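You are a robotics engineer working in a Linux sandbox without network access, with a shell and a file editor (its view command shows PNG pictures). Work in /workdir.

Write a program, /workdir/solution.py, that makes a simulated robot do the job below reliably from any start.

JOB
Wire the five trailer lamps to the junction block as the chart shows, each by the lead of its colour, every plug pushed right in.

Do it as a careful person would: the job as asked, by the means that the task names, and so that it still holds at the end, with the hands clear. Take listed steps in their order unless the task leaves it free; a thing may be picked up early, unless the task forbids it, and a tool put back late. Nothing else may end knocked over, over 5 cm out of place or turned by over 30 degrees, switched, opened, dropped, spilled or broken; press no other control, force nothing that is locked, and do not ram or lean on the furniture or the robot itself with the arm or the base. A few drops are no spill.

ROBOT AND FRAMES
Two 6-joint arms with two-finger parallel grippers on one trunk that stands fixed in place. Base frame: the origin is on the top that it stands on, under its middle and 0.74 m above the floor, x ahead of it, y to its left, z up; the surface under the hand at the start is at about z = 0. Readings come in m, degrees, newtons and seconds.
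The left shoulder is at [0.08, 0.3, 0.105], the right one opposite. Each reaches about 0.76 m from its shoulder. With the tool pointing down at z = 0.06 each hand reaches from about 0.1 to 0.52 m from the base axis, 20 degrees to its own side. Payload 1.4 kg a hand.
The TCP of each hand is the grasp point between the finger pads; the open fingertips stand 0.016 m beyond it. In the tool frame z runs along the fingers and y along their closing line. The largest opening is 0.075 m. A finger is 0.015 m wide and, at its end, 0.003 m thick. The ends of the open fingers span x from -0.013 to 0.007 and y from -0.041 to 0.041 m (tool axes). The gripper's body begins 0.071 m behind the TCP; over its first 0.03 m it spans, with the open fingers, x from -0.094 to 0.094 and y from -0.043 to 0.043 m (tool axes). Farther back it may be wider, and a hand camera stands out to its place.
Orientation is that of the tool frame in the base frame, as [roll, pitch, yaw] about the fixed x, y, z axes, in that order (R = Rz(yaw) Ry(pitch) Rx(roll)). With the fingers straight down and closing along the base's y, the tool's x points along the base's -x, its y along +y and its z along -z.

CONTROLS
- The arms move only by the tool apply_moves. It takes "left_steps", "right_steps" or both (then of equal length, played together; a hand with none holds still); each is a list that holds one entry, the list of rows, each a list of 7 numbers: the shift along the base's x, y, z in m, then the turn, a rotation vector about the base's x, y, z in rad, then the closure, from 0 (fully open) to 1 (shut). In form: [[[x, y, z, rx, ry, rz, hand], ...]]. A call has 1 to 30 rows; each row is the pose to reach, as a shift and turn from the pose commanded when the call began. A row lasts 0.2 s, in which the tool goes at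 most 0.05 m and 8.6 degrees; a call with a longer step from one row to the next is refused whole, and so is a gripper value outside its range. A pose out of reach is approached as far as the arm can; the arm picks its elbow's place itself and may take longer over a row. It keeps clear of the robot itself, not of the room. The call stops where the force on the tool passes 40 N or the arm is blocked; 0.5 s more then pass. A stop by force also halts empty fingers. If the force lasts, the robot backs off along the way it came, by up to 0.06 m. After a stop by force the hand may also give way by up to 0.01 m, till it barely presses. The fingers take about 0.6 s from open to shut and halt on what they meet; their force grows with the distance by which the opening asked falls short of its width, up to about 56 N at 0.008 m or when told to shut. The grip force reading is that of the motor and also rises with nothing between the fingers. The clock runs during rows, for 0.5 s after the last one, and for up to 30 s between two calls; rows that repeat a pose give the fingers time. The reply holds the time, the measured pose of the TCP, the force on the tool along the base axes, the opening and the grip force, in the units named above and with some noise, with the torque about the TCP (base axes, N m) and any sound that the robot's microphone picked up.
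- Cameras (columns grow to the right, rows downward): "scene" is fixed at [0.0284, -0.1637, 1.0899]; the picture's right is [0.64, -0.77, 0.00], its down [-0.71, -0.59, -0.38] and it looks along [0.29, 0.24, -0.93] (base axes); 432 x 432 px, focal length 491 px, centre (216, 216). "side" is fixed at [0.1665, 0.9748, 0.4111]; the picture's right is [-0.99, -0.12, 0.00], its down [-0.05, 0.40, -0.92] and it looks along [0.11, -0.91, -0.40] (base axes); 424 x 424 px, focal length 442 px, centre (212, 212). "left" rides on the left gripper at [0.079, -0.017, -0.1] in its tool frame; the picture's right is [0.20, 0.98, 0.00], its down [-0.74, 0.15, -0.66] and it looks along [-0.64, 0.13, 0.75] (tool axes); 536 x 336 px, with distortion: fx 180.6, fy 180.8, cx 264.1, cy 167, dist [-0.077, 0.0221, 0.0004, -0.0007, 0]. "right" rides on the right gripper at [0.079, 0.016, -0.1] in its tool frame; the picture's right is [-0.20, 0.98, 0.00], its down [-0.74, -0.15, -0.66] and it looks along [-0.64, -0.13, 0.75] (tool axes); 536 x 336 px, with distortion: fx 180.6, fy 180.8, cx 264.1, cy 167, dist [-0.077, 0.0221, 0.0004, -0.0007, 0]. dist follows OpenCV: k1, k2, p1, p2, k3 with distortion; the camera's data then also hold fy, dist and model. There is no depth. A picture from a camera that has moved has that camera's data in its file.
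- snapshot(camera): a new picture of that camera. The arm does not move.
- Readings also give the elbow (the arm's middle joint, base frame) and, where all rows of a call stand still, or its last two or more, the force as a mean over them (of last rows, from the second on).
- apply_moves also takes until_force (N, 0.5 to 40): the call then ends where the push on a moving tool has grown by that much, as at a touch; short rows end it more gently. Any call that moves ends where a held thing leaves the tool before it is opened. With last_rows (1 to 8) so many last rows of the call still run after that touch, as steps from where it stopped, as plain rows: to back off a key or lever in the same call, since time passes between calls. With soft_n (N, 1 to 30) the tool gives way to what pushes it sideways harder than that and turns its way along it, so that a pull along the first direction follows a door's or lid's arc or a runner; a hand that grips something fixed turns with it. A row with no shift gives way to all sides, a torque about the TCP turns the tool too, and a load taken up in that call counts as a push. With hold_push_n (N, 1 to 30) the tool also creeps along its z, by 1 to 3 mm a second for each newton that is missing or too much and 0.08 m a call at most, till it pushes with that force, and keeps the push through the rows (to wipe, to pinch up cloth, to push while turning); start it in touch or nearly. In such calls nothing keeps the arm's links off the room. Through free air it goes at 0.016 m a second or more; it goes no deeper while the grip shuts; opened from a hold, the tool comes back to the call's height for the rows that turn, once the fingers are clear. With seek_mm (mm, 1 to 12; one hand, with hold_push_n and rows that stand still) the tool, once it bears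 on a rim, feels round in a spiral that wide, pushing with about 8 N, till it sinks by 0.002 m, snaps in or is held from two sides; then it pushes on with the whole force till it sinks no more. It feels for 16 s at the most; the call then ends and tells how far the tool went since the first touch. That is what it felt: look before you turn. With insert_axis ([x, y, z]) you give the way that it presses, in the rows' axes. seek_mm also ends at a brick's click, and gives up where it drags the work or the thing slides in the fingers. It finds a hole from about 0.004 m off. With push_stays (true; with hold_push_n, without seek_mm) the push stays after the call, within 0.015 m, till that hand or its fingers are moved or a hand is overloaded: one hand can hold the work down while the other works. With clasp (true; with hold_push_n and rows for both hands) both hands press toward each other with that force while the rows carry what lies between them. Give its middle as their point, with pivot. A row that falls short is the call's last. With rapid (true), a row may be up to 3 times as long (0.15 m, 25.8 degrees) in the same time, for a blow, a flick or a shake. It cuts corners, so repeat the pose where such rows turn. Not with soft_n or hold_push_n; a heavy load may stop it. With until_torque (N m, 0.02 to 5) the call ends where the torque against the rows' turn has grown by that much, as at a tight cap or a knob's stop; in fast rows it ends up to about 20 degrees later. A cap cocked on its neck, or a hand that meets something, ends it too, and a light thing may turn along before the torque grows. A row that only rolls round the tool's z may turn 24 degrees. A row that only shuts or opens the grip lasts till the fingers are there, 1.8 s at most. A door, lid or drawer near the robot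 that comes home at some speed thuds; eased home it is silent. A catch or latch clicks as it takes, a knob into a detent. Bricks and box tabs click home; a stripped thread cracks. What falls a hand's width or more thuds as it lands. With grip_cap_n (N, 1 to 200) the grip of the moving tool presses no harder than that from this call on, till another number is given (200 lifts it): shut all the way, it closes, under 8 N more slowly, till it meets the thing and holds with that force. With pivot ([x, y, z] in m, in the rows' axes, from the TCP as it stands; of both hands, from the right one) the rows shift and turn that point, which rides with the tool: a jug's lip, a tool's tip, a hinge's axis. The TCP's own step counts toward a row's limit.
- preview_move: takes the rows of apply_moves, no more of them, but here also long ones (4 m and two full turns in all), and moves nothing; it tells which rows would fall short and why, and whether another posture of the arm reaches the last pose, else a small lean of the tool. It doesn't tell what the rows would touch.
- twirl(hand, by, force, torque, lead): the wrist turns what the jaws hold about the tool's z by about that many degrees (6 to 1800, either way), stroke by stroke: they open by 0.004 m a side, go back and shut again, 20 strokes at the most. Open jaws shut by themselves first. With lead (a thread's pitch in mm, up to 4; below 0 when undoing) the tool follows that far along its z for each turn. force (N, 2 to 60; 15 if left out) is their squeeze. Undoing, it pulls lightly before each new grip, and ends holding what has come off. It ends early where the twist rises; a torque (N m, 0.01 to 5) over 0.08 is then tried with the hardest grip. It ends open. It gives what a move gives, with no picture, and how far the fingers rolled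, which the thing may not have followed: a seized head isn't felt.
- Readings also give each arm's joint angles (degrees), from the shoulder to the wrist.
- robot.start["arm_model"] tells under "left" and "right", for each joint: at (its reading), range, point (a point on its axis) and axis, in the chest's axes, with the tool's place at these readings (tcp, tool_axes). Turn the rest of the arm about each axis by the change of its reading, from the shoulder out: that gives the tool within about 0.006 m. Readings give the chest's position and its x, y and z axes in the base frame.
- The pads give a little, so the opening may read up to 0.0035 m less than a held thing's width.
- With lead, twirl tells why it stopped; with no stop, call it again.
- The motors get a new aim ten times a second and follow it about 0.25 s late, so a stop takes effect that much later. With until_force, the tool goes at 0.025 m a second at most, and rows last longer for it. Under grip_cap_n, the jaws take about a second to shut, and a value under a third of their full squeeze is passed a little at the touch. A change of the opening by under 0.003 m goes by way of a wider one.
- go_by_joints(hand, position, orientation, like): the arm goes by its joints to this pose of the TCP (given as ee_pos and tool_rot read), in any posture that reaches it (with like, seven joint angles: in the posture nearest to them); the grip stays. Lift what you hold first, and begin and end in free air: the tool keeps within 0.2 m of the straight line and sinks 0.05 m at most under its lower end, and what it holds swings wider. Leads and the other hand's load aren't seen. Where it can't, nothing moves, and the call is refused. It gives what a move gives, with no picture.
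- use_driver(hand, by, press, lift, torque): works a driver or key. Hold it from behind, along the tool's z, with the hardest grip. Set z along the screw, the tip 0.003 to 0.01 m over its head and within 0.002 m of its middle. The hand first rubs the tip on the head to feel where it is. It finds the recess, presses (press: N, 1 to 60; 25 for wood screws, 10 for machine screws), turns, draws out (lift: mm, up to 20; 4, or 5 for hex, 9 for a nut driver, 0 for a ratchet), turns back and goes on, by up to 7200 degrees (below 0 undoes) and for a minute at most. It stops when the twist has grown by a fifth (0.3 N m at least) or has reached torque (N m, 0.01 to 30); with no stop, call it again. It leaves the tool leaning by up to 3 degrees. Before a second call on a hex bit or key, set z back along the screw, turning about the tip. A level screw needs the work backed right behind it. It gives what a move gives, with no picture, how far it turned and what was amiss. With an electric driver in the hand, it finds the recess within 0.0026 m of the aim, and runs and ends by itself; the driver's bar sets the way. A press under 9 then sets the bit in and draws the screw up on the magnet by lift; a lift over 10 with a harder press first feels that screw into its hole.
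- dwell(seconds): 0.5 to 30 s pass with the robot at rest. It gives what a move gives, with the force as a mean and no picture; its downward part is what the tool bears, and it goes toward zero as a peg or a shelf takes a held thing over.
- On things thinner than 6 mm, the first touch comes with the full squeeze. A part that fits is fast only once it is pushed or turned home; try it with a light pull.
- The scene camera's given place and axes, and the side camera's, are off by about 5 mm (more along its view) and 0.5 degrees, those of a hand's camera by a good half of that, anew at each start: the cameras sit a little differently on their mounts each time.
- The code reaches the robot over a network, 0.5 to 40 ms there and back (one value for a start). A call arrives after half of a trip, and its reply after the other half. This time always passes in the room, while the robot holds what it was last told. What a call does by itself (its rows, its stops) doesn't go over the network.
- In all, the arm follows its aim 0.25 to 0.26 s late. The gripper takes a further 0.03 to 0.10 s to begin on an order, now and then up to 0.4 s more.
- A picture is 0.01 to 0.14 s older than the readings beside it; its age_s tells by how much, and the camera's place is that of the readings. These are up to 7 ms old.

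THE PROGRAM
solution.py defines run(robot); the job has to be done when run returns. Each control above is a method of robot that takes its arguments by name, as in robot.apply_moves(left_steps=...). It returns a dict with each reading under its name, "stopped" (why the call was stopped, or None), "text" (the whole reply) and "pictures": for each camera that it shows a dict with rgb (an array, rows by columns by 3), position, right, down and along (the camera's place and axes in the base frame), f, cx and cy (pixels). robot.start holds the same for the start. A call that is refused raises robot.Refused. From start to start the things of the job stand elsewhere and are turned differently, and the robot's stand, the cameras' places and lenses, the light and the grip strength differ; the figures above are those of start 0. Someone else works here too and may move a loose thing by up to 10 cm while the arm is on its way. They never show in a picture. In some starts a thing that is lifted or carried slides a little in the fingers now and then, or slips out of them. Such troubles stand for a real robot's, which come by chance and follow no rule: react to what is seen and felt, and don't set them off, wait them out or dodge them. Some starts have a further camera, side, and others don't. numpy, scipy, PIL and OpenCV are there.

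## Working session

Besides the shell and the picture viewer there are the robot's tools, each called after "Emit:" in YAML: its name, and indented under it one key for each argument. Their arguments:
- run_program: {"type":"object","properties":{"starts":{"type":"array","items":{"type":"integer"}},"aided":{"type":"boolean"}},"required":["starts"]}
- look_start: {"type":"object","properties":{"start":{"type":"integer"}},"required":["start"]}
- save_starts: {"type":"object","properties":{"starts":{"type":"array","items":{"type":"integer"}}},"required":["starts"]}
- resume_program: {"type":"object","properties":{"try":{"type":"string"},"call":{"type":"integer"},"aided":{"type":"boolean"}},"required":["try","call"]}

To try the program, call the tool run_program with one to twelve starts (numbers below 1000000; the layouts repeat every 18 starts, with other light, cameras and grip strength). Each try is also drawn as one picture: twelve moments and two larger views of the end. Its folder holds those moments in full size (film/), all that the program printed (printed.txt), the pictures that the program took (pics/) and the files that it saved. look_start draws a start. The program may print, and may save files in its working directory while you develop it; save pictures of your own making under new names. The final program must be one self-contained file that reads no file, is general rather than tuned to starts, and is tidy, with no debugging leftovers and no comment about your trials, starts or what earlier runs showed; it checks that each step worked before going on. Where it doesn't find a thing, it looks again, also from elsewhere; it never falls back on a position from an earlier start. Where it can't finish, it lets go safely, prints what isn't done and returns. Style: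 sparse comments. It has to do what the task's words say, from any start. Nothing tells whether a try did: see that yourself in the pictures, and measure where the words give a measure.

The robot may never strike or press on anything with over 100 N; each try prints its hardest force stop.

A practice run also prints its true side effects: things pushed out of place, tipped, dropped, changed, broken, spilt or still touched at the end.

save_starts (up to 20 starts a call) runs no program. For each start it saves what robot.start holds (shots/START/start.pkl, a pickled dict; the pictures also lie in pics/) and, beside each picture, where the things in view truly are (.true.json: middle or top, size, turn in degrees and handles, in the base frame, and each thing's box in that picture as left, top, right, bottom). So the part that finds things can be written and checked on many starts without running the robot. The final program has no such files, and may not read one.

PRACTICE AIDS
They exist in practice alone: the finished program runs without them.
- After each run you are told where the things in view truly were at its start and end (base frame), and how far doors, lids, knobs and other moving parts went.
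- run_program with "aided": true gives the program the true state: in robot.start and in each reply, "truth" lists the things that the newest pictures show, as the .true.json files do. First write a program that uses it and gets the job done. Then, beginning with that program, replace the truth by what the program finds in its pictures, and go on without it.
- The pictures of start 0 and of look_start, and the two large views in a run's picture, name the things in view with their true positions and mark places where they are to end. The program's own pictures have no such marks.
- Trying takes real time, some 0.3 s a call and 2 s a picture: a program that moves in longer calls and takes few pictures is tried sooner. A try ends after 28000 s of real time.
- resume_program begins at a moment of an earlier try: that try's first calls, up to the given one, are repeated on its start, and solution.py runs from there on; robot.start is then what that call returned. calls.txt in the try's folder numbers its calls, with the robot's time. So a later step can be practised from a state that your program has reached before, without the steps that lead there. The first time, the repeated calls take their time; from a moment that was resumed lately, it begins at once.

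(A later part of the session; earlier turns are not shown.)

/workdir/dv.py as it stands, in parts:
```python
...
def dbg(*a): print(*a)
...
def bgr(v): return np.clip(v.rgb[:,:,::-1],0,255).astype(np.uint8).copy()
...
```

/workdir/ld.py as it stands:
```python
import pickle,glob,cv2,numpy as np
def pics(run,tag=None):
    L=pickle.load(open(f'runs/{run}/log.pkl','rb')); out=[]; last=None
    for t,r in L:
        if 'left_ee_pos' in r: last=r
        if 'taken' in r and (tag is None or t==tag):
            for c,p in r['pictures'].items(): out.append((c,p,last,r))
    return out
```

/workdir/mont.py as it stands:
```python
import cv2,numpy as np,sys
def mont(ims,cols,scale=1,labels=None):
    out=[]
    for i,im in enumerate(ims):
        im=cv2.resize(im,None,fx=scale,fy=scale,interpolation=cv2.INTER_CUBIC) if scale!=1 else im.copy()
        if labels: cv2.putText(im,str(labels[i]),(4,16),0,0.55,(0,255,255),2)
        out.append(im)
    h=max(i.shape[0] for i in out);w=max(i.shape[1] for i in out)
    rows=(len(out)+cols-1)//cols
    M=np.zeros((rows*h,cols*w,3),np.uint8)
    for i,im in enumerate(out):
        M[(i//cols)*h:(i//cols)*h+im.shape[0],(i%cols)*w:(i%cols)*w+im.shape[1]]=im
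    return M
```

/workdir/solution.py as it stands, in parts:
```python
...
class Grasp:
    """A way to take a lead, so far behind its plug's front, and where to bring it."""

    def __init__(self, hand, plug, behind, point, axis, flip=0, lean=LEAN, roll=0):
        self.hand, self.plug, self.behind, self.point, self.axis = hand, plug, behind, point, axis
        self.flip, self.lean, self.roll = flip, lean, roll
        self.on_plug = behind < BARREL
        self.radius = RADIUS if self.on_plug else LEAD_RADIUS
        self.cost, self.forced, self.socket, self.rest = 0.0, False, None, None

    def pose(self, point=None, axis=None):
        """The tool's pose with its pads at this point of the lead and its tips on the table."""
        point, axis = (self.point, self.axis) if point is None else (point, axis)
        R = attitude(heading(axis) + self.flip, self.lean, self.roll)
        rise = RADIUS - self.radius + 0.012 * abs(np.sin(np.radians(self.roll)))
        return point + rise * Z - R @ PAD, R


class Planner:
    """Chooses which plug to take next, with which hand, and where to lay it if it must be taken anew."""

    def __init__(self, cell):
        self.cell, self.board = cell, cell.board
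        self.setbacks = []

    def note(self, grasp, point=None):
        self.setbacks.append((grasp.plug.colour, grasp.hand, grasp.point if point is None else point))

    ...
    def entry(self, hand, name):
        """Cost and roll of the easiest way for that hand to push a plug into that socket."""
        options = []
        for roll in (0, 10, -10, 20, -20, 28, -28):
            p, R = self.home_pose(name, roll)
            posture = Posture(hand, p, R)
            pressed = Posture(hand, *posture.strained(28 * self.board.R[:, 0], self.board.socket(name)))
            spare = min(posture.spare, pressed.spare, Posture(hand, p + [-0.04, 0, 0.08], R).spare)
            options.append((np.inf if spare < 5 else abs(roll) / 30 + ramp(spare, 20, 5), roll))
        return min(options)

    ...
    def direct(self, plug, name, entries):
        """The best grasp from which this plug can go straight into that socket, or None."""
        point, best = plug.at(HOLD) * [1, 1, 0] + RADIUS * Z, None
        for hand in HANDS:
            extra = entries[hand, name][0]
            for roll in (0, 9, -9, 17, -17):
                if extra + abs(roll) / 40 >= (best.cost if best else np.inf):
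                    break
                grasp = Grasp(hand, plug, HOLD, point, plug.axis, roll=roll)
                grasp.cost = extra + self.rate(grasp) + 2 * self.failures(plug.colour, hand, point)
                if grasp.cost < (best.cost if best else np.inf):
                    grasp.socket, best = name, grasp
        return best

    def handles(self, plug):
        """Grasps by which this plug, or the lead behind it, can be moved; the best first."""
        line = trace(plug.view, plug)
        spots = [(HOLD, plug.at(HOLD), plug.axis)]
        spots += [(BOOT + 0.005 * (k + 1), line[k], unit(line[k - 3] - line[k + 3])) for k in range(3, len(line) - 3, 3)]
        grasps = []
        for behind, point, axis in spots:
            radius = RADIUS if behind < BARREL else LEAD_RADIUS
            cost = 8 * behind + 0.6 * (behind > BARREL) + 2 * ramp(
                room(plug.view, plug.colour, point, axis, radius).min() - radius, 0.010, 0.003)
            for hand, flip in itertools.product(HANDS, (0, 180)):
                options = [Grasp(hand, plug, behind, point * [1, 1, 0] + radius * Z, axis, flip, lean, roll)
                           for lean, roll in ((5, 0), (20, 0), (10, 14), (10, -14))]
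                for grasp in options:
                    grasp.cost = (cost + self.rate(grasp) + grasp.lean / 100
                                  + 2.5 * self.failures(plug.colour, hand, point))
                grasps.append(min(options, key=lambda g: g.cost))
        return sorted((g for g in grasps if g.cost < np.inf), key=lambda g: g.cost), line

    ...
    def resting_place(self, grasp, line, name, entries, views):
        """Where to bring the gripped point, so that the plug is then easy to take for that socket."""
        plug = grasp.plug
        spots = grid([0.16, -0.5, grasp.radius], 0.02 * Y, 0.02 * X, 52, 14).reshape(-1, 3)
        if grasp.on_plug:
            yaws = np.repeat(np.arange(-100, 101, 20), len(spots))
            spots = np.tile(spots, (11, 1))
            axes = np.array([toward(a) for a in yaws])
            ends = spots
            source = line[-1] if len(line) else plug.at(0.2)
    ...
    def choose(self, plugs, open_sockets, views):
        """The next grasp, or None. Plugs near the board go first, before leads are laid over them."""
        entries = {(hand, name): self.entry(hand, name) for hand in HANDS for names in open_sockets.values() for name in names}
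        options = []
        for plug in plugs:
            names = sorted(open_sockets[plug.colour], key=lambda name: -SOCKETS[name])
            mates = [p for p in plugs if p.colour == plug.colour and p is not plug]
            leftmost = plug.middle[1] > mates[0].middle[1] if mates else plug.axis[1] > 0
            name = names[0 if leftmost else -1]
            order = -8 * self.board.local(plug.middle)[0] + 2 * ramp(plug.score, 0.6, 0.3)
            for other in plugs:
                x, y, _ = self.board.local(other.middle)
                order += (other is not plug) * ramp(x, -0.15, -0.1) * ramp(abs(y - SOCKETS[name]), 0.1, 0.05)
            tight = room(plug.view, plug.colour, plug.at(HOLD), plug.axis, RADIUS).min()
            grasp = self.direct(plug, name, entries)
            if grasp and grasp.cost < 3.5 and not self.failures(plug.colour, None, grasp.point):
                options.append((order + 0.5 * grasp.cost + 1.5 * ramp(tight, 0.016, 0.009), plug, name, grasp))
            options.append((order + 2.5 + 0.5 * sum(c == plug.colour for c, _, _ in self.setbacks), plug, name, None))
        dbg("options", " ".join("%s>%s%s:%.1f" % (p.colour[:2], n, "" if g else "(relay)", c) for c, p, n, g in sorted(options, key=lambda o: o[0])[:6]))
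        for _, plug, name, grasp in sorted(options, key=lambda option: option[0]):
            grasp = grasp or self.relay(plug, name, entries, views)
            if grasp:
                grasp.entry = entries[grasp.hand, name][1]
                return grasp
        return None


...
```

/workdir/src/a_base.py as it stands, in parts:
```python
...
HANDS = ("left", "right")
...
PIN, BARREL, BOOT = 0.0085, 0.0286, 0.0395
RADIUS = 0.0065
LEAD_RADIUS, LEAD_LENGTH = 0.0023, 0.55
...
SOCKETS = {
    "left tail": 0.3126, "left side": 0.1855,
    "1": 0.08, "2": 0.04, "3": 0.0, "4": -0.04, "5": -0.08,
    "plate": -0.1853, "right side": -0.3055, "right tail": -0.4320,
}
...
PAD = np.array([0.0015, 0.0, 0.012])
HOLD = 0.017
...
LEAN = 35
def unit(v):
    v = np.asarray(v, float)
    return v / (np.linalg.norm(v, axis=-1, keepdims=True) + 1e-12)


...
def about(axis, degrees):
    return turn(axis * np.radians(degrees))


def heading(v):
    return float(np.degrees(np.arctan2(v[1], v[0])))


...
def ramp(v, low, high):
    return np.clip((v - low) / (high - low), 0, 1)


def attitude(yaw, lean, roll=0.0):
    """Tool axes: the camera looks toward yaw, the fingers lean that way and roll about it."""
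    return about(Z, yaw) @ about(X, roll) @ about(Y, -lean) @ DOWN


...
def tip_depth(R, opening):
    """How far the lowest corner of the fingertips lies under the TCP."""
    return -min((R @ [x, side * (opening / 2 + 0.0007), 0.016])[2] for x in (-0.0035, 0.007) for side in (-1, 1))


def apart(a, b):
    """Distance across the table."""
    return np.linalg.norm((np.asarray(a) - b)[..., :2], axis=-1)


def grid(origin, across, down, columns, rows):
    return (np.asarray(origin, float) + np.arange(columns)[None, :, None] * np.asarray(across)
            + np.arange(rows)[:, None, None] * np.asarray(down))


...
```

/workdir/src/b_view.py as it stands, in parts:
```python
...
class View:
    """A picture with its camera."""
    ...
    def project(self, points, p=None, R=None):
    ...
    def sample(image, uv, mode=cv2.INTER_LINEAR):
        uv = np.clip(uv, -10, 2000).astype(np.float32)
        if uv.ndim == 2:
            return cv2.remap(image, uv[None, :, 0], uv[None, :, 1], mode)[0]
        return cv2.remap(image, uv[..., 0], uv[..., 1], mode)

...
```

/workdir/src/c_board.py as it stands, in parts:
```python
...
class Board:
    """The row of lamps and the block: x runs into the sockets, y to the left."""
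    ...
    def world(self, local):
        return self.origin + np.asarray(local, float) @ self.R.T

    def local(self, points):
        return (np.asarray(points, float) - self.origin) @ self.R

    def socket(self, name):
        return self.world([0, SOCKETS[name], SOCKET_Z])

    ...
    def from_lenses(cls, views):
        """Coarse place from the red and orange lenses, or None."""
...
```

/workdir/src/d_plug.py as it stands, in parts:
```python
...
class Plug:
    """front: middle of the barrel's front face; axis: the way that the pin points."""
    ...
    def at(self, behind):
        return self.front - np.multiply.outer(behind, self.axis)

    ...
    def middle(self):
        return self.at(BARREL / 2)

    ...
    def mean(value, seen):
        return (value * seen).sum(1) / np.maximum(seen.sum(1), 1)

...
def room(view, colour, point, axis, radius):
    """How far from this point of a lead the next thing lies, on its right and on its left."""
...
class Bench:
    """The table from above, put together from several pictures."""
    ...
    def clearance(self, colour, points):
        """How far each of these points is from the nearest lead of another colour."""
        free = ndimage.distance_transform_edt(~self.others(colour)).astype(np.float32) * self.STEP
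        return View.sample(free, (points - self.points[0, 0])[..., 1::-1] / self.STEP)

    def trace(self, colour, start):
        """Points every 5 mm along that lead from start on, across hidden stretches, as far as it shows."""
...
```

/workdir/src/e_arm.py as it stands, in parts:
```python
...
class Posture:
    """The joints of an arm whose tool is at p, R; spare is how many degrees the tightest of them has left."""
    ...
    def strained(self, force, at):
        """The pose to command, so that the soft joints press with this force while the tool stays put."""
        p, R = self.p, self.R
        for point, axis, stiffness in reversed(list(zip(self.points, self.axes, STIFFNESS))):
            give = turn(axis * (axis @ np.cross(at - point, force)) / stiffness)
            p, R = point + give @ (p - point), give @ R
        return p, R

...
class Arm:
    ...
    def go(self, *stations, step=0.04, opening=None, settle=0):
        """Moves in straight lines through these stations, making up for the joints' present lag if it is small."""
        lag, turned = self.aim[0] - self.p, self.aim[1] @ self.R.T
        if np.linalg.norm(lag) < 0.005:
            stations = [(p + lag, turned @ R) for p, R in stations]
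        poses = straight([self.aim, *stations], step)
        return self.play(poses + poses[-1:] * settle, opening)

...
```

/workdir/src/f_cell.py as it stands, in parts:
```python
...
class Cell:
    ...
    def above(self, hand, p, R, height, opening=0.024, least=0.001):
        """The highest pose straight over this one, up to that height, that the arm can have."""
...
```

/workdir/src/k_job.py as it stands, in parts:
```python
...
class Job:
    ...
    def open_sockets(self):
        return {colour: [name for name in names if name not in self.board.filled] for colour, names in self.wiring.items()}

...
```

View /workdir/v/a.png

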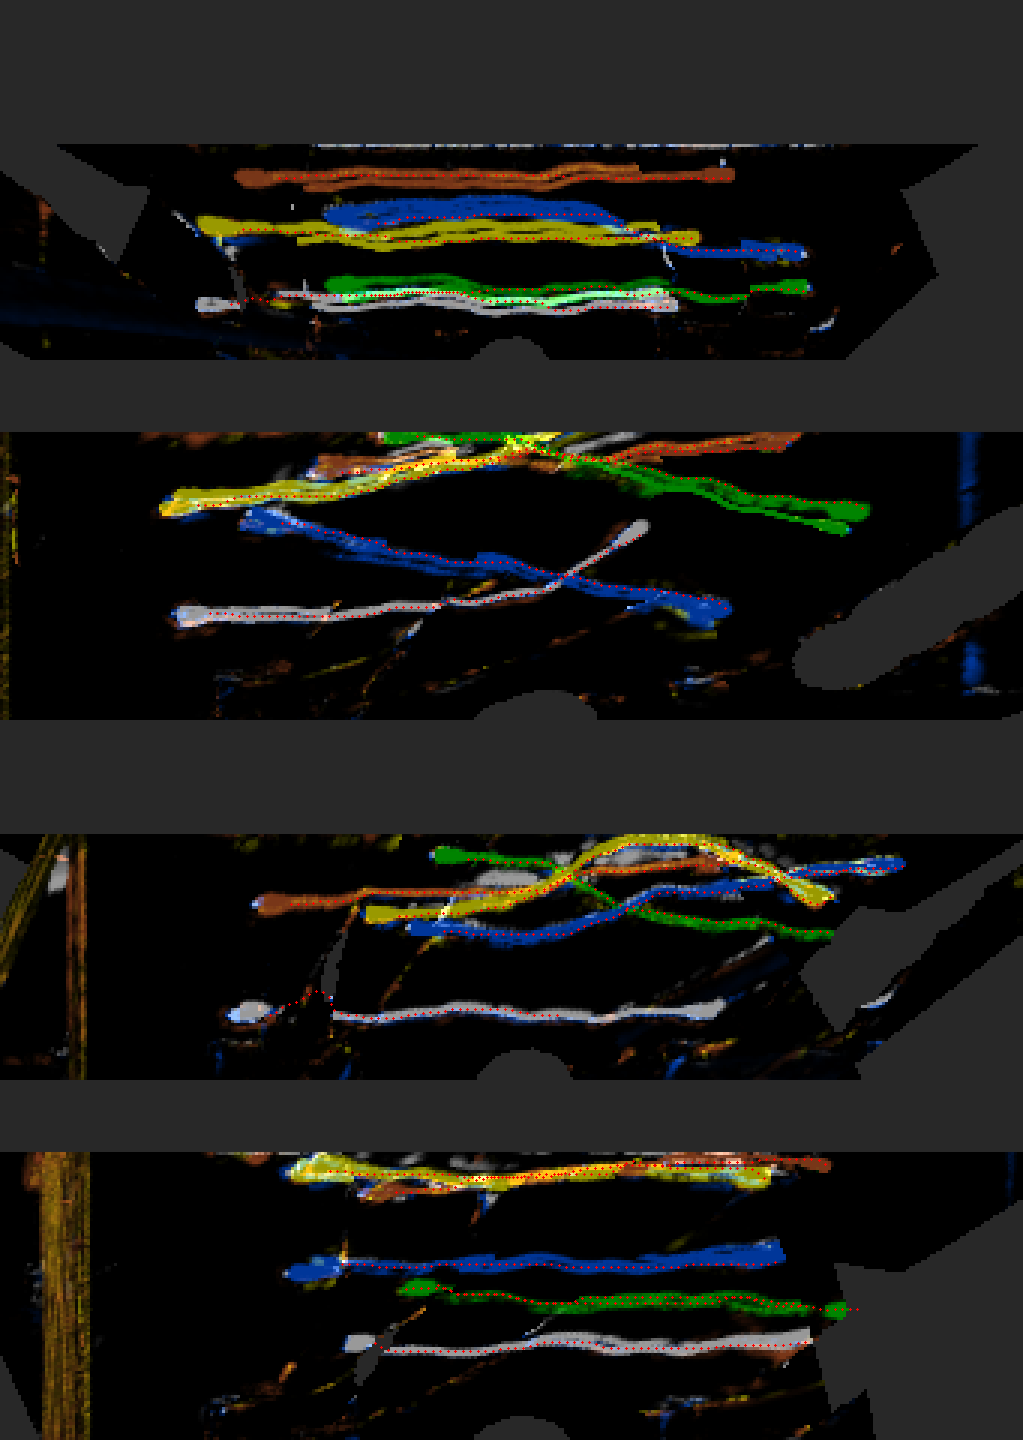

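```bash
cd /workdir && python3 - <<'E'
s=open('src/e_arm.py').read()
s=s.replace('''        """Moves in straight lines through these stations, making up for the joints' present lag if it is small."""''','''        """Moves in straight lines through these stations, making up for the joints' present lag."""''')
s=s.replace("if np.linalg.norm(lag) < 0.005:","if np.linalg.norm(lag) < 0.01:")
open('src/e_arm.py','w').write(s)
E
cat > src/g_plan.py <<'E'


class Grasp:
    """A way to take a lead, so far behind its plug's front, and where to bring it."""

    def __init__(self, hand, plug, behind, point, axis, flip=0, lean=LEAN, roll=0):
        self.hand, self.plug, self.behind, self.axis = hand, plug, behind, axis
        self.flip, self.lean, self.roll = flip, lean, roll
        self.on_plug = behind < BARREL
        self.radius = RADIUS if self.on_plug else LEAD_RADIUS
        self.point = point * [1, 1, 0] + self.radius * Z
        self.cost, self.socket, self.entry, self.rest = 0.0, None, 0, None

    def pose(self, point=None, axis=None, opening=0.02):
        """The tool's pose with its pads at this point of the lead and its tips on the table."""
        point, axis = (self.point, self.axis) if point is None else (point, axis)
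        R = attitude(heading(axis) + self.flip, self.lean, self.roll)
        return point - (R @ PAD) * [1, 1, 0] + (tip_depth(R, opening) - self.radius) * Z, R

    def adapt(self, point, axis):
        """Rolls the hand as need be to reach the lead where it has turned out to lie."""
        for self.roll in sorted(self.roll + np.arange(-12, 13, 4), key=lambda roll: abs(roll - self.roll)):
            p, R = self.pose(point, axis)
            if abs(self.roll) < 23 and min(Posture(self.hand, p + up * Z, R).spare for up in (-0.005, 0.04)) > 1.5:
                return True
        return False


class Planner:
    """Chooses which plug to take next, with which hand, and where to lay it if it must be taken anew."""

    def __init__(self, cell):
        self.cell, self.board = cell, cell.board
        self.entries = {(hand, name): self.entry(hand, name) for hand in HANDS for name in SOCKETS}
        self.setbacks, self.crowded, self.misses = [], [], []

    def note(self, grasp):
        self.setbacks.append((grasp.plug.colour, grasp.hand, grasp.point))

    def failures(self, colour, hand, point):
        return sum(1 if h == hand else 0.4 for c, h, p in self.setbacks if c == colour and apart(p, point) < 0.017)

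    def entry(self, hand, name):
        """Cost and roll of the easiest way for that hand to push a plug into that socket."""
        options = []
        for roll in (0, 10, -10, 20, -20, 28, -28):
            R = attitude(self.board.yaw, LEAN, roll)
            p = self.board.socket(name) - HOLD * self.board.R[:, 0] - R @ PAD
            posture = Posture(hand, p, R)
            pressed = Posture(hand, *posture.strained(24 * self.board.R[:, 0], self.board.socket(name)))
            spare = min(posture.spare, pressed.spare, Posture(hand, p + [-0.04, 0, 0.06], R).spare)
            options.append((np.inf if spare < 5 else abs(roll) / 30 + ramp(spare, 20, 5), roll))
        return min(options)

    def hover(self, grasp):
        """Where the hand first looks at the lead: well over it, and drawn back from the board."""
        p, R = grasp.pose()
        back = p - 0.012 * ramp(self.board.local(p)[0], -0.07, -0.04) * self.board.R[:, 0]
        return max((self.cell.above(grasp.hand, q, R, p[2] + 0.08) for q in (back, p)), key=lambda pose: round(pose[0][2], 3))

    def rate(self, grasp, point=None, axis=None):
        p, R = grasp.pose(point, axis)
        if Posture(grasp.hand, p + 0.062 * Z, R).spare < 2.5:
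            return np.inf
        return self.cell.strain(grasp.hand, p, R) + abs(grasp.roll) / 30

    def direct(self, plug, name):
        """The best grasp from which this plug can go straight into that socket, or None."""
        best = None
        for hand in HANDS:
            extra, entry = self.entries[hand, name]
            extra += 0.8 * self.misses.count((hand, name))
            for roll in (0, 9, -9, 17, -17):
                if extra + abs(roll) / 30 >= (best.cost if best else np.inf):
                    break
                grasp = Grasp(hand, plug, HOLD, plug.at(HOLD), plug.axis, roll=roll)
                grasp.cost = extra + self.rate(grasp) + 2 * self.failures(plug.colour, hand, grasp.point)
                if grasp.cost < (best.cost if best else np.inf):
                    grasp.socket, grasp.entry, best = name, entry, grasp
        return best

    def handles(self, plug, line, bench):
        """Grasps by which this plug, or the lead behind it, can be moved; the best first."""
        spots = []
        if plug.view:
            free = room(plug.view, plug.colour, plug.at(HOLD), plug.axis, RADIUS)
            spots.append((HOLD, plug.at(HOLD), plug.axis, ramp(free, 0.012, 0.008).sum() * 0.6))
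        free, shows = bench.clearance(plug.colour, line), bench.shows(plug.colour, line)
        spots += [(BOOT + 0.005 * k, line[k], unit(line[k - 4] - line[k + 4]), 1 + 1.5 * ramp(free[k], 0.02, 0.004))
                  for k in range(5, min(len(line) - 4, 72), 4) if shows[k - 2:k + 3].min() > 0.4]
        grasps = []
        for (behind, point, axis, cost), hand, flip in itertools.product(spots, HANDS, (0, 180)):
            options = [Grasp(hand, plug, behind, point, axis, flip, lean, roll)
                       for lean, roll in ((5, 0), (20, 0), (10, 14), (10, -14))]
            for grasp in options:
                grasp.cost = (cost + 6 * behind + self.rate(grasp) + grasp.lean / 100
                              + 2.5 * self.failures(plug.colour, hand, point))
            grasps.append(min(options, key=lambda g: g.cost))
        return sorted((g for g in grasps if g.cost < np.inf), key=lambda g: g.cost)

    def resting_place(self, grasp, source, name, bench):
        """Where to bring the gripped point, so that the plug is then easy to take for that socket."""
        plug = grasp.plug
        spots = grid([0.16, -0.5, grasp.radius], 0.02 * Y, 0.02 * X, 52, 14).reshape(-1, 3)
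        if grasp.on_plug:
            yaws = np.repeat(np.arange(-100, 101, 20), len(spots))
            ends = spots = np.tile(spots, (11, 1))
            axes = np.c_[np.cos(np.radians(yaws)), np.sin(np.radians(yaws)), 0 * yaws]
            cost = 0.7 * (1 - np.sum(axes * unit(spots - source), 1)) + np.abs(yaws) / 300
        else:
            axes = unit((plug.middle - spots) * [1, 1, 0])
            ends = spots + axes * (grasp.behind - HOLD)
            cost = np.where(apart(spots, plug.middle) > grasp.behind + 0.035, 0.0, np.inf)
        free = bench.clearance(plug.colour, np.stack([ends - 0.01 * axes, ends, ends + 0.02 * axes], 1)).min(1)
        cost += 3 * apart(spots, grasp.point) + 2.5 * ramp(free, 0.035, 0.008) + ramp(free, 0.07, 0.03) / 3
        cost += 2 * ramp(self.board.local(ends)[:, 0], -0.1, -0.05) + 2 * apart(ends, self.board.socket(name))
        cost[(self.board.local(spots)[:, 0] > -0.05) | (apart(ends, plug.at(HOLD)) < 0.03)] = np.inf
        for other, colour in self.board.filled.items():
            if colour == plug.colour:
                cost[apart(spots, self.board.socket(other)) > LEAD_LENGTH - grasp.behind - 0.05] = np.inf
        found, good = [], 0
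        for k in np.argsort(cost)[:500]:
            if cost[k] == np.inf or good > 4:
                break
            strain = self.rate(grasp, spots[k], axes[k])
            if strain > 0.9:
                continue
            ways = (about(Z, a) @ axes[k] for a in (0, 15, -15))
            onward = [self.direct(Plug(plug.colour, ends[k] + HOLD * way, way), name) for way in ways]
            if all(onward):
                good += 1
                found.append((cost[k] + strain + np.mean([g.cost for g in onward]), k))
            elif apart(ends[k], [0.28, 0, 0]) < apart(plug.middle, [0.28, 0, 0]) - 0.05:
                found.append((cost[k] + strain + 4, k))
        if not found:
            return None
        total, k = min(found)
        return spots[k], axes[k], total

    def relay(self, plug, name, bench):
        """The best way to lay this plug somewhere else, or None."""
        line = bench.trace(plug.colour, plug.at(BOOT))
        source = line[min(len(line) - 1, 50)] if len(line) > 12 else plug.at(0.2)
        best = None
        for n, grasp in enumerate(self.handles(plug, line, bench)[:14]):
            if best and (grasp.cost + 1 > best.cost or n > 5):
                break
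            found = self.resting_place(grasp, source, name, bench)
            if found:
                grasp.rest, grasp.cost = found[:2], grasp.cost + found[2]
                best = grasp if best is None or grasp.cost < best.cost else best
        return best

    def choose(self, plugs, open_sockets, views):
        """The next grasp, or None. Plugs near the board go first, before leads are laid over them."""
        options = []
        for plug in plugs:
            names = sorted(open_sockets[plug.colour], key=lambda name: -SOCKETS[name])
            mates = [p for p in plugs if p.colour == plug.colour and p is not plug]
            leftmost = plug.middle[1] > mates[0].middle[1] if mates else plug.axis[1] > 0
            name = names[0 if leftmost else -1]
            order = -8 * self.board.local(plug.middle)[0] + 2 * ramp(plug.score, 0.6, 0.3)
            for other in plugs:
                x, y, _ = self.board.local(other.middle)
                order += (other is not plug) * ramp(x, -0.15, -0.1) * ramp(abs(y - SOCKETS[name]), 0.1, 0.05)
            grasp = plug.view and self.direct(plug, name)
            crowded = any(colour == plug.colour and apart(point, plug.at(HOLD)) < 0.012 for colour, point in self.crowded)
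            if grasp and grasp.cost < 3.5 and not crowded:
                tight = room(plug.view, plug.colour, plug.at(HOLD), plug.axis, RADIUS).min()
                options.append((order + 0.5 * grasp.cost + 1.5 * ramp(tight, 0.016, 0.009), plug, name, grasp))
            options.append((order + 2 + 0.7 * sum(c == plug.colour for c, _, _ in self.setbacks), plug, name, None))
        dbg("options", " ".join("%s>%s%s:%.1f" % (p.colour[:2], n, "" if g else "(relay)", c) for c, p, n, g in sorted(options, key=lambda o: o[0])[:6]))
        bench = None
        for _, plug, name, grasp in sorted(options, key=lambda option: option[0]):
            if not grasp:
                bench = bench or Bench(views, self.board)
                grasp = self.relay(plug, name, bench)
            if grasp:
                return grasp
        return None
E
cat > t17.py <<'E'
from dv import *
ims=[]
for i in (0,8,16,3):
    S=pickle.load(open(f'shots/{i}/start.pkl','rb')); T=[t for t in json.load(open(f'shots/{i}/pics/000_scene.true.json')) if 'chart' in t['name']] if 1 else 0
    V={c:View(p) for c,p in S['pictures'].items()}; B=Board.from_lenses(V.values()); print(i,B.origin,B.yaw,T)
    row=[]
    for lean in (12,20,28):
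        up=np.array([np.sin(np.radians(lean)),0,np.cos(np.radians(lean))]); g=grid(np.array([0.12,0.3,0])+0.3*up,-0.0013*Y,-0.0013*up,480,230)
        row.append(View.sample(bgr(V['scene']),V['scene'].project(B.world(g)),cv2.INTER_CUBIC))
    ims.append(np.hstack(row))
cv2.imwrite('v/a.png',np.vstack(ims))
E
head -c 300 shots/0/pics/000_scene.true.json; echo; python3 t17.py
```

```text
{"time_s": 0.0, "things": [{"name": "yellow lead", "centre": [0.389, 0.022, 0.003], "corners": [[0.382, -0.255, 0.007], [0.396, 0.299, 0.007], [0.396, 0.299, 0.007], [0.382, -0.255, 0.007]], "top_z": 0.007, "box": [168, 163, 350, 310]}, {"name": "yellow plug", "centre": [0.396, 0.323, 0.007], "size"Traceback (most recent call last):
  File "/workdir/t17.py", line 4, in <module>
    S=pickle.load(open(f'shots/{i}/start.pkl','rb')); T=[t for t in json.load(open(f'shots/{i}/pics/000_scene.true.json')) if 'chart' in t['name']] if 1 else 0
                                                                                                                                         ~^^^^^^^^
TypeError: string indices must be integers, not 'str'
```

```bash
cd /workdir; ls; wc -l src/*.py; cat src/a_base.py src/b_view.py
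```

```text
ba.py
ba2.py
col1.py
devwrap.py
dv.py
geo.py
ld.py
lib0.py
mk.py
mont.py
pics
ring1.py
runs
sh.py
shots
solution.py
src
src_v1
start0
t1.py
t10.py
t11.py
t12.py
t13.py
t14.py
t15.py
t16.py
t17.py
t2.py
t3.py
t4.py
t5.py
t6.py
t7.py
t8.py
t9.py
v
x1.py
x2.py
  113 src/a_base.py
  138 src/b_view.py
  174 src/c_board.py
  266 src/d_plug.py
  214 src/e_arm.py
  100 src/f_cell.py
  180 src/g_plan.py
  284 src/k_job.py
 1469 total
import itertools

import cv2
import numpy as np
from scipy import ndimage, sparse
from scipy.sparse.csgraph import dijkstra
from scipy.spatial.transform import Rotation

HANDS = ("left", "right")
COLOURS = ("yellow", "white", "brown", "green", "blue")
X, Y, Z = np.eye(3)
DOWN = np.diag([-1.0, 1.0, -1.0])

# Plug, measured along its axis from the barrel's front face.
PIN, BARREL, BOOT = 0.0085, 0.0286, 0.0395
RADIUS = 0.0065
LEAD_RADIUS, LEAD_LENGTH = 0.0023, 0.55

# Sockets along the board, from the middle of the junction block; all lie in one upright plane.
SOCKETS = {
    "left tail": 0.3126, "left side": 0.1855,
    "1": 0.08, "2": 0.04, "3": 0.0, "4": -0.04, "5": -0.08,
    "plate": -0.1853, "right side": -0.3055, "right tail": -0.4320,
}
SOCKET_Z = 0.035
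# Housings: socket at the middle, width, depth, height, colour of the lens.
HOUSINGS = (
    ("left tail", 0.120, 0.100, 0.072, "red"), ("left side", 0.076, 0.050, 0.072, "orange"),
    ("3", 0.222, 0.085, 0.060, None), ("plate", 0.072, 0.055, 0.072, None),
    ("right side", 0.076, 0.050, 0.072, "orange"), ("right tail", 0.120, 0.100, 0.072, "red"),
)

# A finger in the tool frame: z, x of its flared edge, thickness. Its straight edge is at x = 0.007.
FINGER = np.array([(0.016, -0.0035, 0.0015), (0.010, -0.0102, 0.0028), (0.001, -0.0174, 0.0043),
                   (-0.013, -0.0263, 0.0067), (-0.030, -0.0376, 0.0137), (-0.047, -0.094, 0.024),
                   (-0.062, -0.094, 0.030)])
PALM = np.array(list(itertools.product((-0.085, 0.012), (-0.05, 0.05), (-0.062, -0.1))))
# Where the axis of a held plug crosses the pads, and how far behind the barrel's front that is.
PAD = np.array([0.0015, 0.0, 0.012])
HOLD = 0.017
# The fingers lean this far toward the pin, so that they clear the housings when the plug is home.
LEAN = 35


def unit(v):
    v = np.asarray(v, float)
    return v / (np.linalg.norm(v, axis=-1, keepdims=True) + 1e-12)


def turn(vec):
    return Rotation.from_rotvec(vec).as_matrix()


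def turn_of(mat):
    return Rotation.from_matrix(mat).as_rotvec()


def about(axis, degrees):
    return turn(axis * np.radians(degrees))


def heading(v):
    return float(np.degrees(np.arctan2(v[1], v[0])))


def toward(degrees):
    return np.array([np.cos(np.radians(degrees)), np.sin(np.radians(degrees)), 0.0])


def wrap(degrees):
    return (degrees + 180) % 360 - 180


def ramp(v, low, high):
    return np.clip((v - low) / (high - low), 0, 1)


def attitude(yaw, lean, roll=0.0):
    """Tool axes: the camera looks toward yaw, the fingers lean that way and roll about it."""
    return about(Z, yaw) @ about(X, roll) @ about(Y, -lean) @ DOWN


def angles(R):
    """Yaw, lean and roll of these tool axes."""
    yaw, roll, lean = Rotation.from_matrix(R @ DOWN).as_euler("ZXY", degrees=True)
    return np.array([yaw, -lean, roll])


def tip_depth(R, opening):
    """How far the lowest corner of the fingertips lies under the TCP."""
    return -min((R @ [x, side * (opening / 2 + 0.0007), 0.016])[2] for x in (-0.0035, 0.007) for side in (-1, 1))


def apart(a, b):
    """Distance across the table."""
    return np.linalg.norm((np.asarray(a) - b)[..., :2], axis=-1)


def grid(origin, across, down, columns, rows):
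    return (np.asarray(origin, float) + np.arange(columns)[None, :, None] * np.asarray(across)
            + np.arange(rows)[:, None, None] * np.asarray(down))


def solve(residual, x, steps, rounds=6, soft=2.0):
    """Gauss-Newton; residual(x) gives the measured terms (robustly weighted) and the prior terms."""
    x = np.array(x, float)
    for _ in range(rounds):
        data, prior = residual(x)
        r = np.r_[data, prior]
        jac = np.stack([(np.concatenate(residual(x + d)) - r) / d.sum() for d in np.diag(steps)], 1)
        w = np.r_[1 / (1 + (data / soft) ** 2), np.ones(len(prior))]
        x -= np.linalg.solve(jac.T @ (jac * w[:, None]), jac.T @ (w * r))
    return x


# How each lead changes the red, green and blue of the table under it.
TINT = {"yellow": (0.43, 0.29, -0.86), "white": (0.33, 0.51, 0.8), "brown": (-0.42, -0.64, -0.64),
        "green": (-0.79, -0.27, -0.54), "blue": (-0.8, -0.51, 0.26)}


class View:
    """A picture with its camera."""

    def __init__(self, picture):
        self.rgb = np.asarray(picture["rgb"], np.float32)
        self.p = np.array(picture["position"], float)
        u, _, vt = np.linalg.svd(np.array([picture[k] for k in ("right", "down", "along")], float).T)
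        self.R = u @ vt
        self.K = np.array([[picture["f"], 0, picture["cx"] - 0.5],
                           [0, picture.get("fy", picture["f"]), picture["cy"] - 0.5], [0, 0, 1.0]])
        self.dist = np.array(picture.get("dist", np.zeros(5)), float)
        self.own = np.zeros(self.rgb.shape[:2], np.float32)
        self.tone = self.rgb / self.table_colour()
        self.grey = self.tone.mean(2).astype(np.float32)
        self._masks = None

    def project(self, points, p=None, R=None):
        q = (np.asarray(points, float) - (self.p if p is None else p)) @ (self.R if R is None else R)
        depth = np.maximum(q[..., 2], 1e-4)
        x, y = q[..., 0] / depth, q[..., 1] / depth
        r = np.minimum(x * x + y * y, 6)
        k1, k2, p1, p2, k3 = self.dist
        f = 1 + r * (k1 + r * (k2 + r * k3))
        u = x * f + 2 * p1 * x * y + p2 * (r + 2 * x * x)
        v = y * f + p1 * (r + 2 * y * y) + 2 * p2 * x * y
        return np.stack([self.K[0, 0] * u + self.K[0, 2], self.K[1, 1] * v + self.K[1, 2]], -1)

    def rays(self, uv):
        flat = cv2.undistortPointsIter(np.asarray(uv, float).reshape(-1, 1, 2), self.K, self.dist,
                                       None, None, (3, 30, 1e-8))[:, 0]
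        return unit(np.c_[flat, np.ones(len(flat))] @ self.R.T)

    def inside(self, uv, margin=1):
        rows, columns = self.own.shape
        return ((uv[..., 0] >= margin) & (uv[..., 0] < columns - margin)
                & (uv[..., 1] >= margin) & (uv[..., 1] < rows - margin))

    def visible(self, uv):
        return self.inside(uv) & (self.sample(self.own, uv) < 0.3)

    def resolves(self, points):
        """Whether these points of the table are near enough, and seen steeply enough, to make out a plug."""
        distance = np.linalg.norm(points - self.p, axis=-1)
        return (distance < 0.0034 * self.K[0, 0]) & (self.p[2] - points[..., 2] > 0.22 * distance)

    @staticmethod
    def sample(image, uv, mode=cv2.INTER_LINEAR):
        uv = np.clip(uv, -10, 2000).astype(np.float32)
        if uv.ndim == 2:
            return cv2.remap(image, uv[None, :, 0], uv[None, :, 1], mode)[0]
        return cv2.remap(image, uv[..., 0], uv[..., 1], mode)

    def table_colour(self):
        uv = self.project(grid([0.0, -0.55, 0], 0.005 * X, 0.005 * Y, 90, 220))
        pixels = self.sample(self.rgb, uv)[self.inside(uv)] + 1
        for some in (pixels, self.rgb[::3, ::3].reshape(-1, 3) + 1):
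            red, blue = np.log(some[:, 0] / some[:, 1]), np.log(some[:, 2] / some[:, 1])
            tan = (red > 0.02) & (red < 0.3) & (blue < -0.08) & (blue > -0.45) & (some[:, 1] > 90)
            if tan.sum() > 100:
                return np.median(some[tan], 0)
        return np.median(some, 0)

    def mask(self, colour):
        """How much each pixel looks like that colour, from 0 to 1."""
        if self._masks is None:
            tone = cv2.GaussianBlur(self.tone, (0, 0), 0.6)
            light = np.maximum(tone[..., 1], 0.2)
            red = tone[..., 0] - tone[..., 1]
            blue = tone[..., 2] - tone[..., 1] - 0.1 * ramp(light, 1.0, 0.3)
            r, b = red / light, blue / light
            self._masks = {
                "yellow": ramp(b, -0.14, -0.34) * ramp(r, 0.3, 0.2) * ramp(r, -0.16, -0.06),
                "green": ramp(r, -0.1, -0.3) * ramp(b, 0.08, -0.02),
                "blue": ramp(b, 0.26, 0.5) * ramp(r, -0.04, -0.14),
                "brown": ramp(r, 0.11, 0.23) * ramp(r, 0.65, 0.5) * ramp(b, -0.42, -0.3) * ramp(b, 0.16, 0.06),
                "white": (ramp(blue, 0.04, 0.11) * ramp(b, 0.36, 0.27) * ramp(light, 0.55, 0.85)
                          * ramp(np.abs(r + 0.05), 0.2, 0.14)),
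                "red": ramp(r, 0.9, 1.3) * ramp(b, -0.1, 0.05) * ramp(red, 0.25, 0.4),
                "orange": ramp(r, 0.3, 0.45) * ramp(b, -0.2, -0.35) * ramp(red, 0.25, 0.35),
            }
            self._masks["white"] *= 1 - ramp(ndimage.maximum_filter(b, 5), 0.36, 0.46) * ramp(light, 1.2, 1.0)
        return self._masks[colour].astype(np.float32)

    def leads(self):
        """Like the masks, but also for leads so thin that they only tint the table."""
        smooth = cv2.GaussianBlur(self.tone, (0, 0), 1.1)
        ground = cv2.medianBlur(np.clip(smooth * 128, 0, 255).astype(np.uint8), 17) / 128
        tint = (smooth - ground) / np.maximum(ground, 0.3)
        tint -= 0.6 * tint.mean(2, keepdims=True)
        strong = ramp(np.linalg.norm(tint, axis=2), 0.025, 0.08) * ramp(np.abs(ground - 1).max(2), 0.6, 0.45)
        ways = unit(tint)
        thin = {colour: strong * ramp(ways @ unit(np.subtract(way, 0.6 * np.mean(way))), 0.9, 0.96) for colour, way in TINT.items()}
        return {colour: np.maximum(shown, (colour != "white") * self.mask(colour)).astype(np.float32) for colour, shown in thin.items()}

    def clutter(self, but):
        return np.max([self.mask(colour) for colour in COLOURS if colour != but], 0)

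    def hide(self, points):
        uv = np.round(self.project(points) * 8).astype(np.int32)
        cv2.fillConvexPoly(self.own, cv2.convexHull(uv), 1.0, cv2.LINE_8, 3)

    def hide_ball(self, centre, radius):
        across = unit(np.cross(centre - self.p, self.R[:, 1]))
        rim = centre + radius * np.array([turn(unit(centre - self.p) * a) @ across for a in np.arange(12) * np.pi / 6])
        if (unit(rim - self.p) @ self.R[:, 2]).min() > 0.15:
            self.hide(rim)

    def hide_gripper(self, tcp, tool, width):
        for side in (-1, 1):
            rings = [[(x, side * (width / 2 + y), z) for x, y in ((flare, 0), (0.007, 0), (0.007, thick), (flare, thick / 2))]
                     for z, flare, thick in FINGER]
            for a, b in zip(rings, rings[1:]):
                self.hide(tcp + np.array(a + b) @ tool.T)
        self.hide(tcp + PALM @ tool.T)
        self.own = cv2.dilate(self.own, np.ones((3, 3), np.uint8))

    def edges(self, signal, uv, normal, reach, weight=None):
        """Where the signal drops most along each normal: the pixels, the drops and the weights just inside."""
        steps = np.arange(-reach - 2, reach + 2.01, 0.5)
        line = uv[:, None] + steps[None, :, None] * normal[:, None]
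        sideways = normal[:, None, ::-1] * [0.6, -0.6]
        profile = sum(self.sample(signal, line + k * sideways, cv2.INTER_CUBIC) for k in (-1, 0, 1)) / 3
        drop = -2 * ndimage.gaussian_filter1d(profile, 1.3, axis=1, order=1, mode="nearest")
        inner = np.ones_like(drop) if weight is None else self.sample(weight, line - 1.5 * normal[:, None])
        merit = drop * (0.25 + inner) * np.exp(-0.5 * (steps / reach) ** 2)
        n, k = np.arange(len(uv)), 3 + np.argmax(merit[:, 3:-3], 1)
        for _ in range(2):
            k = k + np.argmax(drop[n[:, None], k[:, None] + [-1, 0, 1]], 1) - 1
        a, b, c = drop[n, k - 1], drop[n, k], drop[n, k + 1]
        offset = steps[k] + 0.5 * np.clip(0.5 * (c - a) / np.maximum(2 * b - a - c, 1e-6), -1, 1)
        return uv + offset[:, None] * normal, b * self.inside(uv, 3), inner[n, k]
```

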